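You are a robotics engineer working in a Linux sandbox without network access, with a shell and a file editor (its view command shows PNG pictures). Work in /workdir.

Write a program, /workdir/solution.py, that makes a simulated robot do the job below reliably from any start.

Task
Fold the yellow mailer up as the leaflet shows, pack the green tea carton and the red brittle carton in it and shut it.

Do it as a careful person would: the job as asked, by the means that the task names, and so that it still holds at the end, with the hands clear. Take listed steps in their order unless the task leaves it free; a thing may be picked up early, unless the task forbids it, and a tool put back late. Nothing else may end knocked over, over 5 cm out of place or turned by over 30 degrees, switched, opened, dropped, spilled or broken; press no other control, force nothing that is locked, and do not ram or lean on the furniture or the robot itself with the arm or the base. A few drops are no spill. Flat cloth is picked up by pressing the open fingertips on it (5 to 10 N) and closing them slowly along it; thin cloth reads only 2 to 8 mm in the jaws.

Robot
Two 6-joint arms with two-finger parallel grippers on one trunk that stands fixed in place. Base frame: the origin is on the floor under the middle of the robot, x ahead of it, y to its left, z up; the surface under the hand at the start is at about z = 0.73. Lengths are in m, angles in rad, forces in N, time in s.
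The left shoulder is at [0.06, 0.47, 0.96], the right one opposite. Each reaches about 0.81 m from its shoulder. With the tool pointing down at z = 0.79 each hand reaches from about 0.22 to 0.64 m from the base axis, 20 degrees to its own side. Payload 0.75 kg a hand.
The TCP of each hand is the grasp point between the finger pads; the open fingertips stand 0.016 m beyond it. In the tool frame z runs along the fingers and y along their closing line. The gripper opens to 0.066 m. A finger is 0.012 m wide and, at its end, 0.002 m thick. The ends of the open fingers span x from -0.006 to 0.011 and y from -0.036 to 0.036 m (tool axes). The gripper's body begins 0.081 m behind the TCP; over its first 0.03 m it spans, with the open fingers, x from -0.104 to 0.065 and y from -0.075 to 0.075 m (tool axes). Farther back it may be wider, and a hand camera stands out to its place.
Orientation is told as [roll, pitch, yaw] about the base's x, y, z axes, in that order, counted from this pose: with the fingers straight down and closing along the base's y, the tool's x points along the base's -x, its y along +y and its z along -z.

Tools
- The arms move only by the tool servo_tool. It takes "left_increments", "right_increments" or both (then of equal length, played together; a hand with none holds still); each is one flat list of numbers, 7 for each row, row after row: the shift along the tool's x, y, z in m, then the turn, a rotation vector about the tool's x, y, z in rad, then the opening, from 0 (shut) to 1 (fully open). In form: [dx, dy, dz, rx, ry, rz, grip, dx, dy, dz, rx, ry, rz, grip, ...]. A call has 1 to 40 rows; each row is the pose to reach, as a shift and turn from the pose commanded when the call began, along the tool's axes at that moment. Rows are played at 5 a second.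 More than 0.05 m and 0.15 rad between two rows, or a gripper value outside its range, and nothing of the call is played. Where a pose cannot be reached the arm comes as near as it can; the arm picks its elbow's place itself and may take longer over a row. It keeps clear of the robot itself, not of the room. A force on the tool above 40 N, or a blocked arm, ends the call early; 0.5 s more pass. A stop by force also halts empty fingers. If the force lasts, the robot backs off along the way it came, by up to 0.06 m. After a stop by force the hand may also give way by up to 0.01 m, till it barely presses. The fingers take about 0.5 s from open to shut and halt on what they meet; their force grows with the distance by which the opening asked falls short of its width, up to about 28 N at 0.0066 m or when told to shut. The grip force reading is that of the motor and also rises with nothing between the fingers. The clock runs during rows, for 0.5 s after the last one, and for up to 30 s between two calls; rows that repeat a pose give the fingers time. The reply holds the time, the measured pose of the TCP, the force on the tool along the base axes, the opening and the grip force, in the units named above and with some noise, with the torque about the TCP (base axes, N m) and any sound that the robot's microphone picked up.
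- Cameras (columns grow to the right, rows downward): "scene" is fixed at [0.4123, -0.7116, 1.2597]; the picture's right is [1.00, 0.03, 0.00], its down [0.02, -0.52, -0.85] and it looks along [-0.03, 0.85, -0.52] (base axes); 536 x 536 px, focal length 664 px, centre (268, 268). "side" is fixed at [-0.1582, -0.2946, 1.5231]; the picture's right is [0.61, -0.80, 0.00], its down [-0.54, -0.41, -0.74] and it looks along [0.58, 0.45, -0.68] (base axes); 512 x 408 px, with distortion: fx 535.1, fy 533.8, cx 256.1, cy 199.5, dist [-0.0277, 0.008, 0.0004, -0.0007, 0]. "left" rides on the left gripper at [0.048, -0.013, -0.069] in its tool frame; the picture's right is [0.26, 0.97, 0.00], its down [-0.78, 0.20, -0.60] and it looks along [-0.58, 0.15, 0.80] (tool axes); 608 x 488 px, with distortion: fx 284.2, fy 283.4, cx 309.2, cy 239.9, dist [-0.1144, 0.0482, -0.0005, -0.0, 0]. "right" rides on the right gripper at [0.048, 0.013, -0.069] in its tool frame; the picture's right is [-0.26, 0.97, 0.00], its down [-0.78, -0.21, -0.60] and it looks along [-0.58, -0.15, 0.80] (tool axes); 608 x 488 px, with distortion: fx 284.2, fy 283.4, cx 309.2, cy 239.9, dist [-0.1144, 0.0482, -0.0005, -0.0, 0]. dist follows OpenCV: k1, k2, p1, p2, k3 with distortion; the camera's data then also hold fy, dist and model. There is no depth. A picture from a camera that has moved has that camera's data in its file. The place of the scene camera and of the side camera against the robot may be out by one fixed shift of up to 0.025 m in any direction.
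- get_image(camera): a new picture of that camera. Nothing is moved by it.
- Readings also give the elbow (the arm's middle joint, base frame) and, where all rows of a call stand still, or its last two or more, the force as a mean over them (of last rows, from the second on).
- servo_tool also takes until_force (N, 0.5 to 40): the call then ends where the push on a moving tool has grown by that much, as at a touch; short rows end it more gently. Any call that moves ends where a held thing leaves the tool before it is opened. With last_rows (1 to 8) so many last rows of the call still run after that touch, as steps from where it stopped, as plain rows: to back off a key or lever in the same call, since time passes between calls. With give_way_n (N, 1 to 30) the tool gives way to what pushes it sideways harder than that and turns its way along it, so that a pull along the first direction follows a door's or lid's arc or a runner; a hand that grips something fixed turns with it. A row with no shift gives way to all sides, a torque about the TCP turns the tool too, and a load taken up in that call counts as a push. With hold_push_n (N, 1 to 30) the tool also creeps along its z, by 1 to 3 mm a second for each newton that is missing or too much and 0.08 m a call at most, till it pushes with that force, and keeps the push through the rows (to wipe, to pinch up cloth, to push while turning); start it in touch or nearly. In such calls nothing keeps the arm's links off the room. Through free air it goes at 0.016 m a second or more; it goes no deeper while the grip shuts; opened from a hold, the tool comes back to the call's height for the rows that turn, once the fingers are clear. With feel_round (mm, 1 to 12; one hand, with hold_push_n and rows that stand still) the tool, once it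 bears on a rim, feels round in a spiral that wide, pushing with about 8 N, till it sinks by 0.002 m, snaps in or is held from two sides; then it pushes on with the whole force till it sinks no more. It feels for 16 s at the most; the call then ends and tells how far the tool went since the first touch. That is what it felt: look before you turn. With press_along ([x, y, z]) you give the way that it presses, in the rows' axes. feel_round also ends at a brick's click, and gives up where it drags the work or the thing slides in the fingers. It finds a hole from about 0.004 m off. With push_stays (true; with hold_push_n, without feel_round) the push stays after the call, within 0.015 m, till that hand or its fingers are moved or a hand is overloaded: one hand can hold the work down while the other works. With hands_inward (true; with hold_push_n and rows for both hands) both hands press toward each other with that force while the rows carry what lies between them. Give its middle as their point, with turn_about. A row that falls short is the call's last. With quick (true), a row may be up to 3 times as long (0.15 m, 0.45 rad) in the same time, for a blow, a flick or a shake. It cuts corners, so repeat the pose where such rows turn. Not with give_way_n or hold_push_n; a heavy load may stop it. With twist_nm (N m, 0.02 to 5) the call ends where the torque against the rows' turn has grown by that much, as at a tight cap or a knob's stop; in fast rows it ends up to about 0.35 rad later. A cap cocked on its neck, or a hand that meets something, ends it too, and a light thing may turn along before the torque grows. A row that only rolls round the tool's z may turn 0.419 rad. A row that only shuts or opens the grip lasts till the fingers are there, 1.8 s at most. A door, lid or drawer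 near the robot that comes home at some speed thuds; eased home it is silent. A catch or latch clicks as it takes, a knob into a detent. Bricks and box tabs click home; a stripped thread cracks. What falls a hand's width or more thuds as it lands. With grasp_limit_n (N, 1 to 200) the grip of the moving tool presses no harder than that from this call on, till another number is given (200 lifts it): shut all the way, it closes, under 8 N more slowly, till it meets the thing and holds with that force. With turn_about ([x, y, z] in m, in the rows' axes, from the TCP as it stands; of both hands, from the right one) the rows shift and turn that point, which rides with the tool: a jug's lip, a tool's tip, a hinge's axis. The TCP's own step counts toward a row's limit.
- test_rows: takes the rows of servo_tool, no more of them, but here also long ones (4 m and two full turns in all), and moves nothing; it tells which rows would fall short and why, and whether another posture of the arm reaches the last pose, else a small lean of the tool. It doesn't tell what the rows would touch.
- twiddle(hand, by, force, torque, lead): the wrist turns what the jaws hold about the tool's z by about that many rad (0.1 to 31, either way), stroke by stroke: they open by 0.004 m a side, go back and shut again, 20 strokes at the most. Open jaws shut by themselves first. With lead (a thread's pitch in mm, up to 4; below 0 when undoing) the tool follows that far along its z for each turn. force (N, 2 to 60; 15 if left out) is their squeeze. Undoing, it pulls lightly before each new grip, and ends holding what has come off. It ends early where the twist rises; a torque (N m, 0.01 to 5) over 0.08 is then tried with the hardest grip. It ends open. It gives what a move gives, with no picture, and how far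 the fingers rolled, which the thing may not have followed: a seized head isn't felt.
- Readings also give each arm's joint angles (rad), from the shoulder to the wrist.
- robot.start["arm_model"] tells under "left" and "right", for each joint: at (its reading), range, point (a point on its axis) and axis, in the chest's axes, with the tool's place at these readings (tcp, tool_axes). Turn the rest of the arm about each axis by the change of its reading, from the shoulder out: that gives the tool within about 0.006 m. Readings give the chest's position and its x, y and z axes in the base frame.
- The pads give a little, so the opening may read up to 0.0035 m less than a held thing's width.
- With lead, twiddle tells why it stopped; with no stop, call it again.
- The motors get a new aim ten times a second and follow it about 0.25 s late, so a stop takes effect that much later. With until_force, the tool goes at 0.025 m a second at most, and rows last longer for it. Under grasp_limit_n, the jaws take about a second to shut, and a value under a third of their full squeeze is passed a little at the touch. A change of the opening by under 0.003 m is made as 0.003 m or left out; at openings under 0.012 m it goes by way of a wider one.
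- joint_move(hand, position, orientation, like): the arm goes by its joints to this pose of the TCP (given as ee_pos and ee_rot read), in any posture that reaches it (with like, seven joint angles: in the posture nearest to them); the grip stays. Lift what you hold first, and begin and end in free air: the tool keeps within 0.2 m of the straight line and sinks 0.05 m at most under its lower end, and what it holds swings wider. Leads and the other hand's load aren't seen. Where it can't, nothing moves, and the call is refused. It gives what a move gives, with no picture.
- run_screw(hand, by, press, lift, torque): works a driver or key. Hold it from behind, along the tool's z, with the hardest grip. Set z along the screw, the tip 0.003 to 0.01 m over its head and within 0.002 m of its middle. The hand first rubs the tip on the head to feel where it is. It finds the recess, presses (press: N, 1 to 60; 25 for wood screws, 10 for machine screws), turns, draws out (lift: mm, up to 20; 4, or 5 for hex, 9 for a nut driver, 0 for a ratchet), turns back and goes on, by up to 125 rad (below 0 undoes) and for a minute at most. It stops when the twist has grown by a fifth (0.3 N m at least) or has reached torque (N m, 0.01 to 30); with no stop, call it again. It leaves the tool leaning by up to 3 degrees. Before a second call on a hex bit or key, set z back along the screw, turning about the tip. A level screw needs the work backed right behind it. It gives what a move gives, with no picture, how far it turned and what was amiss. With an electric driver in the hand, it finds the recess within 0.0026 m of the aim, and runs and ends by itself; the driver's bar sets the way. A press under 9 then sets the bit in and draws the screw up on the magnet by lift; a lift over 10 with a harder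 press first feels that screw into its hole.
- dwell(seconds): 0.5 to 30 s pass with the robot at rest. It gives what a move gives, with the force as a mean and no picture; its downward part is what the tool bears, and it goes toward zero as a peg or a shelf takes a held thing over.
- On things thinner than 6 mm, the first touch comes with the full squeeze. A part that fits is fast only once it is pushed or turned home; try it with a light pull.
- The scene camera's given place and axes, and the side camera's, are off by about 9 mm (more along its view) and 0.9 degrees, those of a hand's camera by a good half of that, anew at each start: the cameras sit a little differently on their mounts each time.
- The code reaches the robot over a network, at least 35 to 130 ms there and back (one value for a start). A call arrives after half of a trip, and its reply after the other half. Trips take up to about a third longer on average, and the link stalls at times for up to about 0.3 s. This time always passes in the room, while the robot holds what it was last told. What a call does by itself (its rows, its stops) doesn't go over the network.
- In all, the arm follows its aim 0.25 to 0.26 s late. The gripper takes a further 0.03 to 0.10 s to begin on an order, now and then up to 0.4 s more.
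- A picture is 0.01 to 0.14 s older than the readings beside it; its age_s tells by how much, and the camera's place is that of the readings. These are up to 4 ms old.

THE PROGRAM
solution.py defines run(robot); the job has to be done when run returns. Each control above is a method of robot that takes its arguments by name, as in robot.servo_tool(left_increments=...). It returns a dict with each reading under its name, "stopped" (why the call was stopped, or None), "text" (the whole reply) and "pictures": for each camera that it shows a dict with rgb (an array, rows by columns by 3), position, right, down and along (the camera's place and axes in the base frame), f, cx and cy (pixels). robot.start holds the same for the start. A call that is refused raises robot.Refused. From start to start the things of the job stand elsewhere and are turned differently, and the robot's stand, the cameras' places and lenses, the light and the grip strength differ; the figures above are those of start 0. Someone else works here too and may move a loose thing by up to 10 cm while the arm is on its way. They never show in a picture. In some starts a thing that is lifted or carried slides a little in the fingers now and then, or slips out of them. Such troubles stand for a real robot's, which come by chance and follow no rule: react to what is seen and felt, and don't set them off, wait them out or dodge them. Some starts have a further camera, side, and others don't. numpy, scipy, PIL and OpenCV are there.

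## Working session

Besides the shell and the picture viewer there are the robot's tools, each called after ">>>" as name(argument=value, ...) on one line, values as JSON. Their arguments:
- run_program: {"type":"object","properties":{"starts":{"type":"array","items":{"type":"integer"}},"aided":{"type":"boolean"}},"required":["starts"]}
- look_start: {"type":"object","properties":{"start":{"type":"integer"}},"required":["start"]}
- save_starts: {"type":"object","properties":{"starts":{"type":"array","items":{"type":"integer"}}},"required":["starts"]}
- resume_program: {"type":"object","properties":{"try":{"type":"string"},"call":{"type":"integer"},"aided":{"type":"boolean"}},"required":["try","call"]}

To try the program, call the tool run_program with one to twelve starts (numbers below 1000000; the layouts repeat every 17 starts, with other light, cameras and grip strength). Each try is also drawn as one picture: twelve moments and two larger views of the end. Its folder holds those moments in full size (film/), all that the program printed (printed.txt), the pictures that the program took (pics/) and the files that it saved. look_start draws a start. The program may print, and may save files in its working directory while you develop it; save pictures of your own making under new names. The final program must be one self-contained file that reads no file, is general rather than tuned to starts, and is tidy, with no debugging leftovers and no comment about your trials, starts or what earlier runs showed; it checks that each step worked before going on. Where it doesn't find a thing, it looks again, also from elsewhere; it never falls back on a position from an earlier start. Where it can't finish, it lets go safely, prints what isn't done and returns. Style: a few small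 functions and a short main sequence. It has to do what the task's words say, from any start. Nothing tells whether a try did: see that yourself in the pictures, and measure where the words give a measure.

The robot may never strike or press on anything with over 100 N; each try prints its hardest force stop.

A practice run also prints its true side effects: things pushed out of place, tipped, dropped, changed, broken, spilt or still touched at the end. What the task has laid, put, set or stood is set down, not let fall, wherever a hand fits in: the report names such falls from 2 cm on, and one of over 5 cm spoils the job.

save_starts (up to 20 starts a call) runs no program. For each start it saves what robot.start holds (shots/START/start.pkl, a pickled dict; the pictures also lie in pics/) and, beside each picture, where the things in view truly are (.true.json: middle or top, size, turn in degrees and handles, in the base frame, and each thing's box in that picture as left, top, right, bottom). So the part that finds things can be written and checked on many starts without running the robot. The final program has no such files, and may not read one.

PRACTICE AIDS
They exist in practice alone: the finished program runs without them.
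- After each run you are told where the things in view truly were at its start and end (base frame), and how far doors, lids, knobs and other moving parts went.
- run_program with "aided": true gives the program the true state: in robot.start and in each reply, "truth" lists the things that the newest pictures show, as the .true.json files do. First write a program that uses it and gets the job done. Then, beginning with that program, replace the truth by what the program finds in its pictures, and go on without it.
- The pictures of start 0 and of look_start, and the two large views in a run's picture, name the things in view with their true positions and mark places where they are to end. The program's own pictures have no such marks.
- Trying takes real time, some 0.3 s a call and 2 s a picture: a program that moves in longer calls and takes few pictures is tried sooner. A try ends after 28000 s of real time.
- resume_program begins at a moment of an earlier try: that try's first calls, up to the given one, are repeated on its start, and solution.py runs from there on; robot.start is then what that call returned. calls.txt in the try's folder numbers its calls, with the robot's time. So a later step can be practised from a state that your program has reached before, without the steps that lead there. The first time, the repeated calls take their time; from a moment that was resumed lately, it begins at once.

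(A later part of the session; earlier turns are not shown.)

```bash
cd /workdir && cat p/f_fold.py p/g_pack.py
```

```text
# ---------------------------------------------------------------- folding: the front and back walls

FOLDING_PLACE = on_table(0.377, 0.12, 0)


def pry_wing(cell, force, angle):
    """Bends the flat left wing up by pushing on its cut edge with one fingertip, along the wing."""
    out, edge = np.array([0., 1., 0.]), np.array([187., 138., 0.])

    def at(tip, push=(0, 0, 0), step=5, lean=4):
        return key('left', cell.place, tip, -90, lean, 180, 1, 1, push, step)

    def arc(degrees, share=1., beyond=1, step=5):
        along = out * np.cos(np.radians(degrees)) + UP * np.sin(np.radians(degrees))
        return at(edge - out * 56 + along * (56 + beyond), -along * force * share, step, np.interp(degrees, (0, 50), (4, 12)))
    cell.move(left=[at(edge + out * 12 + UP * 70, step=None)])
    survey(cell, 'left')
    way = [at(edge + out * 12 + UP * 4, step=20), at(edge + out * 5, step=3), at(edge + out, -out * 2 - UP, 2), at(edge + out, -out * force - UP)]
    cell.move(left=way + [arc(degrees) for degrees in np.linspace(0, angle, 13)]); say(cell, 'pried', 'left')
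    cell.move(left=[arc(angle, 0.5), arc(angle, 0), arc(angle, 0, 30, 15)])
    survey(cell, 'left', 'left lid wing')


def swing_lid(cell, angle=100):
    """Gets a finger under the bent wing and swings the lid up, with the back wall."""
    def at(wall, y, lean, z=0., lid=None, step=14):
        angles = {'back wall': wall, 'lid': min(10, wall / 4) if lid is None else lid}
        frame = cell.place @ pose(swung('lid', (160, y, z), angles) / 1000) @ about((0, -1, 0), min(1.2 * wall, 78))
        return key('left', frame, (0, 0, 0), -95, lean, 180, 1, 1, step=step)
    cell.move(left=[at(0, 175, 55, 50, step=None)])
    survey(cell, 'left')
    way = [at(0, 152, 55, 3), at(0, 104, 55, 2.5, step=8), at(10, 92, 62, step=8), at(22, 76, 74), at(38, 60, 86)]
    cell.move(left=way + [at(wall, 60, 88) for wall in np.linspace(38, angle, 8)[1:]] + [at(angle, 60, 88)] * 20); say(cell, 'swung', 'left')
    way = [at(wall, 60, 88, -10, 0, 25) for wall in np.linspace(angle, angle / 2, 4)]
    cell.move(left=way + [at(angle / 2, 175, 88, -15, 0, step=30)])
    survey(cell, 'left', 'back wall', 'left lid wing')


def lift_lid(cell):
    """Lifts the lid off the table, so that there is room for the blank farther out and a way to take hold of it."""
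    if cell.angles['back wall'] > 38:
        return
    far = apply(cell.place, EDGES.points)[:, 0].max()
    bring(cell, on_table(np.clip(far - 0.29, 0.31, 0.33), 0.12, 0))
    if cell.angles['left lid wing'] < 8:
        cell.move(right=press(cell, 'right', 180, 115, -60, 38, 90)); say(cell, 'hold', 'right')
        for force in (10, 12, 14):
            if cell.angles['left lid wing'] < 8:
                pry_wing(cell, force, 48 - 1.7 * max(0, cell.angles['left lid wing']))
        check(cell.angles['left lid wing'] >= 8, 'the wing does not come off the table')
        cell.move(right=away(cell, 'right', 60))
    cell.move(right=press(cell, 'right', -30, 62, -80, 45, -90)); say(cell, 'hold', 'right')
    swing_lid(cell)
    check(cell.angles['back wall'] > 38, 'the lid has not come up')
    cell.move(right=away(cell, 'right', 120))


def crease_front_wall(cell, tilt=45, twist=25):
    """Holds the flat front wall down and lifts the rest by the left wing, so that the wall's crease takes a set.

    The wing, which was bent to get under the lid, is bent back meanwhile.
    """
    def at(tilt, wing, grip=0., y=100, step=14):
        frames = panel_frames(about((0, -1, 0), tilt, (*PANELS['front wall'].hinge, 0)), {**cell.angles, 'left lid wing': wing})
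        return key('left', cell.place @ frames['left lid wing'], (178, y, BOARD / 2), -97, 90, 180, grip, step=step)
    now = np.interp(cell.angles['left lid wing'], (-25, 22, 65), (-25, 22, 38))
    cell.move(right=press(cell, 'right', -84, 60, -88, 45, -90, force=20))
    way = [beside(cell, 'left'), at(0, now, 1, 165, None), at(0, now, 1, step=20)] + [at(0, now, grip) for grip in (0.6, 0.3, 0, 0, 0)]
    way += [at(part * tilt, now * (1 - part)) for part in np.linspace(0, 1, 8)[1:]] + [at(tilt, -twist / 2)] + [at(tilt, -twist)] * 8
    cell.move(left=way); say(cell, 'tilted', 'left')
    way = [at(part * tilt, 0, step=22) for part in np.linspace(1, 0, 5)] + [at(0, 0, grip) for grip in (0.4, 0.8, 0.8)]
    cell.move(left=way + [at(0, 0, 0.8, 165, 25), beside(cell, 'left')])
    cell.move(right=away(cell, 'right'))
    cell.angles.update({'left lid wing': 0, 'front wall': 13})


def push_front_wall(cell, angle):
    """Gets a finger under the front wall and folds it far over, so that it springs back to upright."""
    slope = np.array([np.sin(np.radians(16.5)), 0, -np.cos(np.radians(16.5))])

    def at(wall, shift=(0, 0, 0), force=0., step=12):
        hinge, along = np.array([-56.5, -15, 1]), np.array([-np.cos(np.radians(wall)), 0, np.sin(np.radians(wall))])
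        tip = hinge + along * 64.5 + np.interp(wall, (50, 74), (9, 17)) * (slope if wall < 74 else -along) + shift
        frame = cell.place @ pose(tip / 1000) @ about((-1, 0, 0), np.interp(wall, (60, 110), (0, 15)))
        return key('left', frame, (0, 0, 0), 0, 12, 180, 1, 1, -along * force, step)
    now = min(74, cell.angles['front wall'])
    way = [at(now, (-14, 0, 30), step=20), at(now, (-12, 0, 0)), at(now, step=4)]
    way += [at(wall, force=np.interp(wall, (40, 60), (3, 0)), step=7) for wall in np.linspace(now, 74, 9)]
    cell.move(left=way + [at(wall) for wall in np.linspace(74, angle, 7)[1:]] + [at(angle)] * 25); say(cell, 'over', 'left')
    cell.move(left=[at(wall, step=20) for wall in np.linspace(angle, 74, 5)] + [at(74, (-5, 0, 55), step=25)])
    cell.angles.update({'front wall': 86, 'left front ear': -15, 'right front ear': -15})
    survey(cell, 'left', 'front wall')


def raise_front_wall(cell):
    bring(cell, on_table(0.388, 0.12, 0))
    if cell.angles['front wall'] < 7:
        crease_front_wall(cell)
    cell.move(left=[key('left', cell.place, (-120, 25, 100), 0, 4, 180, 1, 1, step=None)])
    survey(cell, 'left', 'front wall', 'left lid wing')
    check(cell.angles['front wall'] >= 7, 'the front wall does not come off the table')
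    cell.move(right=press(cell, 'right', 28, 75, -95, 47, -90)); say(cell, 'hold', 'right')
    push_front_wall(cell, 156)
    if 7 < cell.angles['front wall'] < 84.5:
        push_front_wall(cell, 161)
    check(cell.angles['front wall'] > 81, 'the front wall does not stand')
    cell.move(right=away(cell, 'right', 120))


def raise_back_wall(cell, angle=156):
    """Folds the back wall far over from behind, so that it springs back to nearly upright."""
    def at(wall, clear=2., y=68, step=14):
        tip = swung('back wall', (np.interp(wall, (90, 130), (144, 112)), y, -clear), {'back wall': wall})
        toward, lean = np.interp(wall, (60, 100), (-100, -117)), np.interp(wall, (100, 160), (82, 48))
        return key('left', cell.place, tip, toward, lean, -108, step=step)
    bring(cell, FOLDING_PLACE, 0.01)
    now = cell.angles['back wall']
    cell.move(right=press(cell, 'right', 5, 170, -90, 45, -90, 1)); say(cell, 'hold', 'right')
    way = [beside(cell, 'left', -140), at(now + 10, 30, 200, None), at(now, 18, 170, 30), at(now, 14, step=20)]
    cell.move(left=way + [at(wall) for wall in np.linspace(now, angle, 12)] + [at(angle)] * 25); say(cell, 'over', 'left')
    cell.move(left=[at(wall, step=22) for wall in np.linspace(angle, angle / 2, 6)] + [at(angle / 2, 12, 180, 30), beside(cell, 'left')])
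    survey(cell, 'left', 'back wall')
    check(cell.angles['back wall'] > 68, 'the back wall does not stand')
    cell.move(right=away(cell, 'right'))


# ---------------------------------------------------------------- folding: the sides

def push_ear(cell, side, end):
    """Folds an ear far in, so that it springs back to square."""
    wall, ear = end + ' wall', f'left {end} ear'
    sign, height, lean, spin, swerve, angle = (1, 12, 53, 180, 14, 155) if end == 'back' else (-1, 22, 54, -110, 5, 158)

    def at(turn, z=0., step=10, shift=(0, 0, 0)):
        tip = swung(ear, (sign * (56.5 + height), 132, z), {wall: cell.angles[wall], ear: turn})
        return key(side, cell.place, tip + shift, -90 + sign * np.interp(turn, (60, 150), (0, swerve)), lean, spin, step=step)
    now = cell.angles[f'{side} {end} ear']
    way = [at(now, -18, None, (0, 60, 70)), at(now, -18, 30, (0, 25, 0)), at(now, -18, 15)]
    way += [at(turn, np.interp(turn, (0, 90, 150), (-6, -1, -4))) for turn in np.linspace(now, angle, 11)[1:]]
    cell.move(**{side: way + way[-1:] * 20}); say(cell, 'ear over', side)
    cell.move(**{side: [at(turn, -3, 18) for turn in np.linspace(angle, angle / 2, 5)] + [at(angle / 2, -3, 35, (0, 90, 60))]})
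    cell.angles[f'{side} {end} ear'] = 88


def fold_ears(cell, side):
    for _ in range(3):
        open_ears = [end for end in ('back', 'front') if cell.angles[f'{side} {end} ear'] < 68]
        if not open_ears:
            return
        for end in open_ears:
            push_ear(cell, side, end)
        survey(cell, side, f'{side} back ear', f'{side} front ear')
    raise Trouble(f'the {side} ears do not stay in')


def on_inner_wall(outer, roll, reach, z=0.):
    """A place on the inner wall, with the outer wall raised and the inner wall rolled by these angles."""
    angles = {'left outer wall': outer, 'left wall top': roll / 2, 'left inner wall': roll / 2}
    return swung('left inner wall', (0, 165 + reach, z), angles)


def raise_side(cell, side):
    """The hand on the front wall tips the blank onto a finger of the other, which then raises the side."""
    other, sign = OTHER[side], SIDES[side]

    def at(tip, step=14):
        return key(side, cell.place, tip + np.array([-12, 0, 0]), -90, 50, 180, 1, 1, step=step)

    def holding(degrees, aside, force=0):
        held = pinch_front_wall(cell, other, force=force)
        change = pose((0, -sign * aside / 1000, degrees / 1000)) @ about((sign, 0, 0), degrees, (0, -sign * 93, 0))
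        return held._replace(pose=cell.place @ change @ inv(cell.place) @ held.pose, step=0.007)
    cell.move(**{other: [holding(0, 0), holding(6, 0), holding(6, 40)], side: [at((0, 208, 70), None)]})
    cell.move(**{side: [at((0, 208, 4)), at((0, 192, 4), 10)]}); say(cell, 'lifted', side)
    cell.move(**{other: [holding(6, 0), holding(0, 0), holding(0, 0, 12)]}); say(cell, 'down', side)
    way = [at(on_inner_wall(outer, np.interp(outer, (0, 90), (10, 30)), 24)) for outer in np.linspace(0, 90, 10)]
    cell.move(**{side: way + [at(on_inner_wall(92, 45, 22))] * 15}); say(cell, 'up', side)
    rest = on_inner_wall(45, 15, 22, -12)
    cell.move(**{side: [at(on_inner_wall(70, 30, 22), 20), at(rest, 20), at(rest + (0, 75, 25), 25)]})
    cell.angles.update({f'{side} outer wall': 48, f'{side} wall top': 7, f'{side} inner wall': 3})
    survey(cell, side, f'{side} outer wall')
    check(cell.angles[f'{side} outer wall'] > 30, f'the {side} side has not come up')


def pinch_back_wall(cell, wall, back=0., grip=0., force=0., **more):
    frame = cell.place @ about((0, -1, 0), wall - 90, (56.5, 0, BOARD / 2))
    return backed(key('right', frame, (56.5, 74, 49), -90, 68, -90, grip, push=-UP * force, **more), back)


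def hold_back_wall(cell):
    """The right hand pinches the back wall past its flat ear and holds it upright."""
    cell.move(right=leave_front_wall(cell, 'right') + [beside(cell, 'right', -90)])
    survey(cell, 'right', 'back wall')
    now = cell.angles['back wall']
    way = [pinch_back_wall(cell, now, 85, 0.8, step=None), pinch_back_wall(cell, now, 0, 0.8, step=20)]
    way += [pinch_back_wall(cell, now, 0, grip) for grip in (0.4, 0, 0, 0)]
    cell.move(right=way + [pinch_back_wall(cell, wall) for wall in np.linspace(now, 87, 4)] + [pinch_back_wall(cell, 87, force=12)]); say(cell, 'back held', 'right')
    check(pinched(cell, 'right'), 'the back wall is not in the fingers')
    cell.angles['back wall'] = 87


def leave_back_wall(cell):
    return [pinch_back_wall(cell, 86, 0, grip) for grip in (0, 0.3, 0.7, 0.7)] + [pinch_back_wall(cell, 86, 85, 0.7, step=25)]


def over_side(cell, side, y, z, grip=1., spin=180, **more):
    """A key from above with the inner fingertip at a place across the middle of a side."""
    frame = cell.place @ pose(np.array([2, SIDES[side] * y, z]) / 1000) @ about((0, -1, 0), 26)
    return key(side, frame, (0, 0, 0), -90, 0, spin, grip, -1, **{'step': 9, **more})


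def roll_side(cell, side):
    """Rolls the raised side over the ears with one finger, backs it with the other and works its tabs into the slots."""
    def astride(grip, z=12, **more):
        return over_side(cell, side, 95 - max(66 * grip, 5), z, grip, **more)
    way = [over_side(cell, side, y, z, step=step) for y, z, step in ((205, 130, None), (215, 55, 25), (150, 68, 14), (100, 82, 12), (78, 88, 9))]
    for turn in np.linspace(50, 158, 12):
        _, y, z = on_inner_wall(90, turn, np.interp(turn, (50, 90, 140, 158), (32, 50, 54, 61)), -1)
        way.append(over_side(cell, side, y, z, min(1, (np.interp(turn, (95, 125), (120, 97)) - y) / 66)))
    cell.move(**{side: way + [astride(grip) for grip in (0.42, 0.35, 0.28)]})
    for squeeze in (4, 8):
        if cell.clicks < 2:
            cell.move(options=FIRM, **{side: [astride(grip) for grip in (0.2, 0.1, 0, 0, 0)]}); say(cell, 'squeeze', side)
            cell.move(options={'grasp_limit_n': squeeze}, **{side: [astride(0)] * 3})
            cell.move(**{side: [astride(0, push=-UP * force) for force in (8, 14, 20, 20, 10, 0)]}); say(cell, 'slid', side)
    cell.move(options=FIRM, **{side: [astride(grip) for grip in (0.25, 0.4, 0.4)] + [astride(0.4, 85, step=20)]}); say(cell, 'out', side)
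    cell.angles.update({f'{side} {name}': 90 for name in ('outer wall', 'wall top', 'inner wall', 'front ear', 'back ear')})


def seat_side(cell, side):
    """Presses the top of a rolled side down level, which sends the tabs home."""
    def at(z, **more):
        return over_side(cell, side, 87, z, 0, -90, **more)
    cell.move(**{side: [at(85), at(72), at(67, step=4)] + [at(67, push=-UP * 22)] * 4 + [at(67), at(125, step=20)]}); say(cell, 'seated', side)


def side_is_fast(cell, side):
    return cell.clicks > 0 and cell.angles[f'{side} outer wall'] > 78


def fold_side(cell, side):
    other = OTHER[side]
    if side_is_fast(cell, side):
        return
    hold_box(cell, other, FOLDING_PLACE, 0.014)
    if cell.angles[f'{side} outer wall'] < 30:
        fold_ears(cell, side)
        raise_side(cell, side)
    if side == 'left':
        hold_back_wall(cell)
    roll_side(cell, side)
    cell.move(**{other: (leave_back_wall(cell) if side == 'left' else leave_front_wall(cell, other)) + [beside(cell, other)]})
    seat_side(cell, side)
    cell.move(**{side: [beside(cell, side)]})
    survey(cell, other, f'{side} outer wall')
    check(side_is_fast(cell, side), f'the {side} tabs have not clicked home')


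# ---------------------------------------------------------------- packing

HAND = np.array([(x, y, 16 - height) for x, half, height in ((28, 75, 97), (-28, 75, 97), (65, 25, 85), (-112, 22, 115), (-112, 22, 155))
                 for y in (half, -half)]) / 1000
PARKING = {'right': on_table(0.56, -0.135, 0), 'left': on_table(0.39, 0.5, 0)}
LOOKOUTS = {'right': ((0.42, -0.15), (0.3, -0.08), (0.52, -0.05)), 'left': ((0.4, 0.45), (0.3, 0.5), (0.5, 0.3))}
HALF_TURN = about((0, 0, 1), 180)
PACKING_PLACE = on_table(0.355, 0.06, 0)


def room_for(cell, hand):
    """How well the hand's body keeps clear of the robot's own front, the things around and the raised lid."""
    x, y, z = apply(hand.pose, HAND).T
    rooms = [x - 0.16, 0.64 - x, y + 0.25 + np.maximum(z - TABLE - 0.1, 0) * 2]
    if cell.angles['back wall'] > 60:
        x, y, _ = apply(inv(cell.place) @ hand.pose, HAND).T
        rooms.append(np.hypot(x - 0.06, np.maximum(np.abs(y) - 0.138, 0)))
    return np.min(rooms, axis=1).clip(max=0.05).sum()


def locate(cell, carton):
    """Where a carton lies on the table; the hand goes looking for it where no camera shows it."""
    side = carton.side
    for spot in (None, *LOOKOUTS[side]):
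        if spot:
            cell.move(**{side: [key(side, pose((*spot, TABLE)), (0, 0, 170), -10, 20, 180, 1, step=None)]})
        place = find_carton([cell.view(camera) for camera in (side, *cell.fixed)], carton)
        if place is not None:
            return place
    raise Trouble(f'the {carton.name} is not in sight')


def hold_on(carton, place, height=0., grip=0., **more):
    """A key with the fingers across the carton, leaning along it."""
    return key(carton.side, place, (0, 0, 7 + height), 0, 14 if carton.side == 'right' else 0, -90, grip, **more)


def best_grasp(cell, carton, place, targets):
    """Chooses how the hand is turned on the carton, and which way round to put it down."""
    arm = cell.arms[carton.side]
    for tilts in ((0,), (9, -9), (16, -16)):
        found = []
        for end, tilt, target in product((np.eye(4), HALF_TURN), tilts, targets):
            turn = end @ about((1, 0, 0), tilt, (0, 0, 7))
            keys = [hold_on(carton, place @ turn, 100, step=None), hold_on(carton, place @ turn, -5, step=40),
                    hold_on(carton, target, 80, step=40), hold_on(carton, target, step=40)]
            with suppress(Trouble):
                joints = np.array([row[0] for row in arm.route(keys)])
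                leeway = min(0.1, np.abs(joints[:, None] - arm.limits).min())
                found.append((room_for(cell, keys[1]) + leeway / 5 - len(joints) * 1e-4, turn, target))
        if found:
            return max(found, key=lambda option: option[0])[1:]
    raise Trouble(f'the {carton.name} is out of reach')


def pick_up(cell, carton, targets):
    """Grasps a carton on the table. Gives the frame of the grasp and the target that suits it."""
    side, place, opened = carton.side, locate(cell, carton), (carton.size[1] + 0.017) / OPENING
    for _ in range(4):
        turn, target = best_grasp(cell, carton, place, targets)
        cell.move(**{side: [hold_on(carton, place @ turn, 100, 1, step=None), hold_on(carton, place @ turn, 70, 1, step=25)]})
        seen = find_carton([cell.view(side)], carton)
        seen = locate(cell, carton) if seen is None else seen
        seen = seen if seen[:3, 0] @ place[:3, 0] > 0 else seen @ HALF_TURN
        change, place = np.abs(gap(seen, place)), seen
        if change[:2].max() < 0.02 and change[5] < 0.15:
            break
    place = place @ turn
    cell.move(**{side: [hold_on(carton, place, 25, opened, step=20), hold_on(carton, place, 0, opened, step=8)]})
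    check(gap(cell.arms[side].where(), hold_on(carton, place).pose)[2] < 0.006, 'the fingers have landed on something')
    cell.move(options=GENTLE, **{side: [hold_on(carton, place)] * 7}); say(cell, 'gripped', side); sayc(cell, carton, place)
    check(holds(cell, carton), f'the {carton.name} is not in the fingers')
    return place, target


def holds(cell, carton):
    arm = cell.arms[carton.side]
    return arm.grip < 0.3 and abs(arm.width - carton.size[1] + 0.001) < 0.005


def carry(cell, carton, place, target, over=()):
    """Carries the held carton to the target, low or by way of some places; sets it down and lets go."""
    side, opened = carton.side, (carton.size[1] + 0.007) / OPENING
    way = [hold_on(carton, place, 15, step=10)] + [hold_on(carton, pose(spot, target[:3, :3]), step=25) for spot in over]
    cell.move(True, **{side: way + [hold_on(carton, target, 15, step=20)]})
    check(holds(cell, carton), f'the {carton.name} has slipped out')
    cell.move(True, **{side: [hold_on(carton, target, 6, step=8), hold_on(carton, target, step=4, push=-UP * 2)]}); say(cell, 'set', side)
    out = hold_on(carton, pose(over[-1], target[:3, :3]) if len(over) else target, 30 if len(over) else 100, opened, step=25)
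    cell.move(options=FIRM, **{side: [hold_on(carton, target, 0, opened)] * 3 + [hold_on(carton, target, 20, opened, step=10), out]}); sayc(cell, carton, target)


def in_the_way(carton, place):
    x, y, _ = carton_corners(carton, place).T
    if carton.side == 'left':
        return np.any(y < 0.44 + np.maximum(x - 0.46, 0))
    return x.min() < 0.495 or y.max() > -0.08


def park(cell, carton):
    """Puts a carton aside if it lies where the blank or the hands will pass."""
    if in_the_way(carton, locate(cell, carton)):
        spot = PARKING[carton.side]
        carry(cell, carton, *pick_up(cell, carton, [spot, spot @ HALF_TURN]))
        check(not in_the_way(carton, locate(cell, carton)), f'the {carton.name} is still in the way')


def fetch_red(cell):
    """Lays the red carton ready beside the box, while the right hand can still get past the lid."""
    cell.move(right=[aloft(cell, 'right')])
    carry(cell, RED, *pick_up(cell, RED, [on_table(0.335, -0.115, 90)]))


def lengthwise(carton):
    """The ways round in which a carton's hand can put it in the box."""
    return [exp((0, 0, sign * np.pi / 2)) for sign in ((1, -1) if carton.side == 'left' else (1,))]


def in_box(cell, carton):
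    """Whether the carton's hand, looking in from above, sees it inside the box."""
    side, arm = carton.side, cell.arms[carton.side]
    turn = max(lengthwise(carton), key=lambda one: np.sum(hold_on(carton, cell.place @ pose(turn=one)).pose * arm.where()))
    above, aside = (hold_on(carton, cell.place @ pose((-0.018, y, 0.115), turn), grip=1, step=25) for y in (0, SIDES[side] * 0.18))
    if np.linalg.norm(gap(arm.where(), above.pose)[:2]) > 0.05:
        cell.move(**{side: [aside._replace(step=None)]})
    cell.move(**{side: [above]})
    view = cell.view(side)
    cell.move(**{side: [aside]})
    cell.move(left=[beside(cell, 'left')])
    survey(cell, 'left')
    inside = np.all(np.abs((GRID - cell.place[:2, 3]) @ cell.place[:2, :2]) < (0.056, 0.086), axis=2)
    area = np.sum(inside & from_above(view, carton_mask(view, carton) > 0, 0.03)) * GRID_STEP ** 2; noteb(cell, view, carton, area)
    return area > 0.12 * carton.size[0] * carton.size[1]


def pack(cell, carton, level):
    """Carries a carton low to the side of the box, keeping clear of the lid, and over the wall into it."""
    slide_box(cell, PACKING_PLACE, 0.015)
    if cell.attempt and in_box(cell, carton):
        return
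    place, target = pick_up(cell, carton, [cell.place @ pose((-0.007, 0, level), turn) for turn in lengthwise(carton)])
    (x, y, _), sign = (inv(cell.place) @ place)[:3, 3], SIDES[carton.side]
    lane = [(x, max(y, 0.29), 0.015), (-0.02, 0.29, 0.015)] if carton.side == 'left' else []
    over = [(-0.02, sign * 0.175, 0.015), (-0.02, sign * 0.175, 0.085), (-0.018, 0, 0.085)]
    carry(cell, carton, place, target, apply(cell.place, lane + over))
    check(in_box(cell, carton), f'the {carton.name} is not in the box')
```

```bash
cd /workdir && cat p/h_shut.py p/m_main.py p/x21.py; cat lg ov mkp
```

```text
# ---------------------------------------------------------------- shutting

SHUTTING_PLACE = on_table(0.364, 0.026, 0)
WINGS = ('left lid wing', 'right lid wing')


def lid_slope(cell):
    """How far the lid leans over the box from upright."""
    return cell.angles['lid'] + cell.angles['back wall'] - 90


def with_lid(cell, slope):
    """The crease angles with the lid at this slope."""
    return {**cell.angles, 'lid': slope + 90 - cell.angles['back wall']}


def fold_tuck(cell, angle=118):
    """The right hand holds the lid; the left one pinches the tuck flap from the side and turns it about its crease."""
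    def flap(turn, grip=0., back=0., step=12):
        return backed(key('left', cell.frames(**{'tuck flap': turn})['tuck flap'], (265, 44, BOARD / 2), -96, 90, 0, grip, step=step), back)

    def lid(y, grip, step=12):
        return key('right', cell.place, swung('lid', (186, y, BOARD / 2), cell.angles), -90, 66, -90, grip, step=step)
    if cell.angles['tuck flap'] > 45:
        return
    slide_box(cell, SHUTTING_PLACE, 0.007)
    now, shut = cell.angles['tuck flap'], (0.6, 0.3, 0, 0, 0)
    cell.move(left=[flap(now, 1, 70, None), flap(now, 1, step=20)], right=[lid(175, 0.9, None), lid(64, 0.9, 20)])
    cell.move(options=FIRM, left=[flap(now, grip) for grip in shut], right=[lid(64, grip) for grip in shut]); say(cell, 'pinched', 'left')
    cell.move(left=[flap(turn) for turn in np.linspace(now, angle, 12)[1:]]); say(cell, 'twist', 'left')
    way = [flap(angle)] * 8 + [flap(turn) for turn in np.linspace(angle, angle / 2, 6)]
    cell.move(left=way + [flap(angle / 2, grip) for grip in (0.3, 0.6, 0.6)] + [flap(angle / 2, 0.6, 80, 25)]); say(cell, 'tuck free', 'left')
    cell.move(right=[lid(64, grip) for grip in (0.3, 0.7, 0.7)] + [lid(175, 0.7, 25)])
    survey(cell, 'left', 'lid', 'tuck flap')
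    check(cell.angles['tuck flap'] > 45, 'the tuck flap is not folded')


def pinch_wing(cell, side, turn, slope, grip=0., back=0., step=15):
    """A key with the jaws across a wing, from above the upright lid; the hand rides with the wing and the lid.

    As the wings come to face each other, the hands lean apart to leave room for their rails.
    """
    upright, apart = with_lid(cell, 0), np.interp(turn, (68, 90), (0, 11))
    tip = swung('left lid wing', (183, 122, BOARD / 2), {**upright, 'left lid wing': turn}) - (0, apart / 3, 0)
    frame = about((0, -1, 0), slope, swung('lid', (121.5, 0, BOARD / 2), upright))
    frame = cell.place @ frame @ about((-SIDES[side], 0, 0), apart, tip * (1, SIDES[side], 1))
    return backed(key(side, frame, tip, min(turn, 81) - 90, 25, -90, grip, push=(0, -apart / 6 * (grip == 0), 0), step=step), back)


def wings_are_in(cell):
    """The lower the lid, the less a wing that is left outside can hang down, and the less is seen of one inside."""
    slope = lid_slope(cell)
    return slope > 84 or slope > 30 and min(cell.angles[wing] for wing in WINGS) > np.interp(slope, (45, 65), (76, 45))


def take_wings(cell, *sides):
    slope, ways = lid_slope(cell), {}
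    for side in sides:
        now = cell.angles[side + ' lid wing']
        opened = np.interp(now, (30, 80), (0.8, 0.35))
        way = [(now, slope, opened, 55, None), (now, slope, opened)] + [(now, slope, part * opened) for part in (0.6, 0.25, 0, 0, 0)]
        ways[side] = [aloft(cell, side)] + [pinch_wing(cell, side, *one) for one in way]
    cell.move(options=FIRM, **ways); say(cell, 'pinched', sides[0])
    check(all(pinched(cell, side) for side in sides), 'the wings are not in the fingers')


def set_lid(cell, high, deepest=80):
    """Bends the lid well down by its left wing, so that it will sink over the wings by itself, and hands it to the right hand."""
    def at(slope, grip=0., back=0., step=15):
        angles = {**with_lid(cell, slope), 'left lid wing': np.interp(slope, (40, 80), (0, -12))}
        return backed(key('left', cell.frames(**angles)['left lid wing'], (192, 108, BOARD / 2), -96, 90, 0, grip, step=step), back)
    now = lid_slope(cell)
    way = [at(now, 1, 70, None), at(now, 1, step=20)] + [at(now, grip) for grip in (0.6, 0.3, 0, 0, 0)]
    cell.move(options=FIRM, left=way, right=[aloft(cell, 'right')]); say(cell, 'side pinch', 'left')
    check(pinched(cell, 'left'), 'the wing is not in the fingers')
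    cell.move(left=[at(slope) for slope in np.linspace(now, deepest, 10)[1:]] + [at(deepest)] * 20); say(cell, 'lid down', 'left')
    cell.move(left=[at(slope) for slope in np.linspace(deepest, high, 9)[1:]]); say(cell, 'lid up', 'left')
    cell.angles = {**with_lid(cell, high), 'left lid wing': 0}
    survey(cell, 'right')
    take_wings(cell, 'right')
    cell.move(left=[at(high, grip) for grip in (0.3, 0.7, 0.7)] + [at(high, 0.7, 70, 25)]); say(cell, 'handed', 'left')


def tuck_wings(cell, high=12, low=40, angle=94):
    """Pinches both wings, turns them in at once, so that the box feels no net twist, and takes them down into the box."""
    def both(keys, options=None):
        cell.move(options=options, **{side: [pinch_wing(cell, side, *one) for one in keys] for side in SIDES})
    if lid_slope(cell) < 15:
        slide_box(cell, SHUTTING_PLACE, 0.012)
    if cell.angles['left lid wing'] < 30:
        set_lid(cell, high)
        take_wings(cell, 'left')
    else:
        take_wings(cell, *SIDES)
    cell.move(**{side: [pinch_wing(cell, side, turn, high) for turn in np.linspace(cell.angles[wing], 68, 11)] for side, wing in zip(SIDES, WINGS)}); say(cell, 'twist', 'left')
    both([(68, high)] * 2 + [(turn, high) for turn in np.linspace(68, angle, 7)], GENTLE); say(cell, 'cocked', 'left'); say(cell, 'cocked', 'right')
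    both([(angle, lowered) for lowered in np.linspace(high, low, 9)[1:]] + [(angle, low)] * 3); say(cell, 'low', 'left')
    both([(88, low, 0.15), (84, low, 0.3), (84, low, 0.3), (84, low - 2, 0.3, 36)], FIRM); say(cell, 'wings free', 'left')
    cell.move(**{side: [shifted(cell, side, (0, sign * 50, 8)), shifted(cell, side, (0, sign * 110, 40))] for side, sign in SIDES.items()})
    cell.angles = {**with_lid(cell, low - 3), **dict.fromkeys(WINGS, 87)}
    survey(cell, 'right', 'lid', *WINGS)
    check(wings_are_in(cell), 'the wings are not inside')


def over_box(cell, tip, tilt, width=0., push=(0, 0, 0), step=8):
    """A key for the right hand from above, with the jaws along x and the front fingertip at a place."""
    frame = cell.place @ pose(tip / 1000) @ about((0, -1, 0), tilt)
    held = key('right', frame, (width / 2, 0, 2), -90, 32, -90, width / 66, step=step)
    return held._replace(push=cell.place[:3, :3] @ push)


def behind_box(cell, x=0., y=0., **more):
    """A key with the back of the shut left fingers flat along the back wall."""
    tip = swung('back wall', (96, 8, -3), cell.angles) + (x, y, y / 3)
    return key('left', cell.place, tip, -114.6, 70, -99, **more)


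def tuck_is_in(cell):
    return cell.angles['tuck flap'] > 76 and lid_slope(cell) > 56


def steer_tuck(cell, deepest=120):
    """Bends the tuck flap with one fingertip until its edge is behind the front wall, and lowers the lid with the other."""
    def at(slope, tuck, clear=4., off=0., step=7):
        angles = {**with_lid(cell, slope), 'tuck flap': tuck}
        front = swung('tuck flap', (np.interp(slope, (55, 70), (272, 266)), 28, -off), angles)
        x, _, z = swung('lid', (193, 28, -clear - off), angles) - front
        push = np.array([np.interp(tuck, (70, 115), (0, 3)), 0, -4 * (clear <= 0)]) * (off == 0)
        return over_box(cell, front, max(0, np.degrees(np.arctan2(z, x))), min(66, np.hypot(x, z)), push, step)
    slide_box(cell, SHUTTING_PLACE, 0.018)
    slope, tuck = lid_slope(cell), cell.angles['tuck flap']
    cell.move(right=[key('right', cell.place, (-20, 110, 230), -50, 20, -90, 1, step=None), at(slope, tuck, 10, 50, None)],
              left=[beside(cell, 'left', -99, 220), behind_box(cell, 25, 130, step=None), behind_box(cell, 14, 10, step=25), behind_box(cell, step=6)]); say(cell, 'backed', 'left')
    way = [at(slope + share * (46 - slope), tuck + share * (deepest - tuck)) for share in np.linspace(0, 1, 10)]
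    cell.move(right=[at(slope, tuck, 10, 12, 20)] + way + way[-1:] * 2); say(cell, 'bent', 'right')
    cell.move(right=[at(48, deepest, 2), at(54, deepest, 0), at(62, deepest, 0)] + [at(62, deepest, 0)] * 2); say(cell, 'in', 'right')
    cell.move(right=[at(70, deepest - 6, 0)] * 2); say(cell, 'in', 'right')
    cell.move(right=[at(70, 100, 0, 4, 5), at(70, 100, 0, 15)])
    cell.move(right=[shifted(cell, 'right', (-20, 0, 70))], left=[behind_box(cell, 14, 10, step=8), behind_box(cell, 25, 130, step=25)])
    cell.angles = {**with_lid(cell, 67), 'tuck flap': 100}
    survey(cell, 'right', 'lid', 'tuck flap', *WINGS)
    check(tuck_is_in(cell) and wings_are_in(cell), 'the tuck flap is not inside')


def press_lid(cell):
    def at(slope, clear=3., **more):
        return over_box(cell, swung('lid', (212, 0, -clear), with_lid(cell, slope)), 5, **more)
    now = lid_slope(cell)
    way = [at(now, 60, step=None), at(now, 20, step=25)] + [at(slope) for slope in np.linspace(now, 90, 4)]
    cell.move(right=way + [at(90, push=-UP * 5)] * 25); say(cell, 'pressed', 'right')
    cell.move(right=[at(90), at(90, 15, step=4), at(90, 90, step=25)])
    cell.move(**{side: [aloft(cell, side)] for side in SIDES})
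    cell.angles = {**with_lid(cell, 89), 'tuck flap': 90}
    survey(cell, 'right', 'lid', 'tuck flap')
    check(lid_slope(cell) > 84 and tuck_is_in(cell), 'the lid does not stay shut')


def shut(cell):
    if not wings_are_in(cell):
        tuck_wings(cell)
    if not tuck_is_in(cell):
        steer_tuck(cell)
    press_lid(cell)


# ---------------------------------------------------------------- the job

def withdraw(cell):
    """Lets go of whatever the hands hold, a carton only once it is down, and takes them clear."""
    for carton in (RED, GREEN):
        if holds(cell, carton):
            height = (cell.arms[carton.side].where()[2, 3] - TABLE) * 1000 - 23
            with suppress(Trouble):
                cell.move(True, {'until_force': 20}, **{carton.side: [shifted(cell, carton.side, (0, 0, -height), 8)]})
    for side, arm in cell.arms.items():
        here = shifted(cell, side, (0, 0, 0))
        here = here._replace(grip=max(here.grip, min(1, arm.width / OPENING + 0.2)))
        out = unit(0.4 * UP - here.pose[:3, 2]) * 0.07
        for keys in ([here] * 4, [here._replace(pose=pose(out) @ here.pose)], [here._replace(pose=pose(out + 0.05 * UP) @ here.pose)]):
            with suppress(Trouble):
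                cell.move(options=FIRM, **{side: keys})
    for side in SIDES:
        with suppress(Trouble):
            cell.move(**{side: [key(side, on_table(0.36, 0.1, 0), (-10, 210, 190), -85, 32, 180, 1, step=None)]})


def persist(cell, step, loose):
    """Does a step; after a mishap it looks at the mailer anew, where these creases may have moved, and tries again."""
    cell.clicks = 0
    for cell.attempt in range(4):
        try:
            if cell.attempt and step is not calibrate:
                survey(cell, 'left', *loose)
            return step(cell)
        except Trouble as trouble:
            print(f'Trouble: {trouble}.'); say(cell, 'TROUBLE')
            withdraw(cell)
    raise Trouble('gave up')


def side_creases(side):
    return [f'{side} {name}' for name in ('outer wall', 'wall top', 'inner wall', 'back ear', 'front ear')]


STEPS = (
    ('find the mailer', calibrate, ()),
    ('put the red carton aside', partial(park, carton=RED), ()),
    ('put the green carton aside', partial(park, carton=GREEN), ()),
    ('lift the lid', lift_lid, ('back wall', 'left lid wing')),
    ('raise the front wall', raise_front_wall, ('back wall', 'front wall', 'left lid wing')),
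    ('raise the back wall', raise_back_wall, ('back wall', 'front wall')),
    ('fold the left side', partial(fold_side, side='left'), ('back wall', *side_creases('left'))),
    ('fold the right side', partial(fold_side, side='right'), side_creases('right')),
    ('fetch the red carton', fetch_red, ()),
    ('pack the green carton', partial(pack, carton=GREEN, level=0.0026), ()),
    ('pack the red carton', partial(pack, carton=RED, level=0.0216), ()),
    ('fold the tuck flap', fold_tuck, ('lid', 'tuck flap')),
    ('shut the lid', shut, ('lid', 'tuck flap', *WINGS)))


def run(robot):
    cell = Cell(robot)
    for number, (_, step, loose) in enumerate(STEPS):
        try:
            persist(cell, step, loose)
        except Trouble:
            print('Not done:', '; '.join(name for name, _, _ in STEPS[number:]) + '.')
            return
    print('The mailer is folded, packed and shut.')
def H(): 'hits' in globals() and hits()
def go(cell, first=0, last=99):
    CELL[:] = [cell]
    for number, (name, step, loose) in list(enumerate(STEPS))[first:last]:
        print('##', number, name, flush=True)
        try: persist(cell, step, loose)
        except Trouble: print('NOT DONE', name); return
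        H(); keep(cell, f's{number+1}')
        if 'save' in globals(): save(f's{number+1}')
    print('DONE'); cell.robot.dwell(seconds=5); peek(cell, 'scene')
def run(robot):
    quiet(); go(Cell(Spy(robot)))
#!/bin/bash
# lg run [from-step]
awk -v a="${2:-0}" -v b="${3:-99}" '/^## /{on=($2>=a && $2<=b)} on' runs/$1/log.txt | grep -v "^STATE\|misfit\|so far[^']*'\]" | sed -E "s/'stops so far[^']*', //; s/ \(the readings are from after the stop\)//" | sed -E 's/ (L|R)(FE|BE|WT|IW) -?[0-9]+\((8[0-9]|9[0-9])\)//g; s/; the commanded pose is now the measured one//' | cut -c1-200
#!/bin/bash
for d in /workdir/runs/$1_start*; do echo "== ${d##*start}: $(awk '/^## /{s=$2} /^Trouble/{sub(/Trouble: /,""); printf "[%s] %s ", s, substr($0,1,60)} /left the tool/{printf "(%s:lt) ", s} /DONE/{printf "%s", $0}' $d/log.txt)"; done
#!/bin/bash
cd /workdir; cat p/[a-w]_*.py p/dev.py "$@" > solution.py; python3 -m py_compile solution.py; date
```

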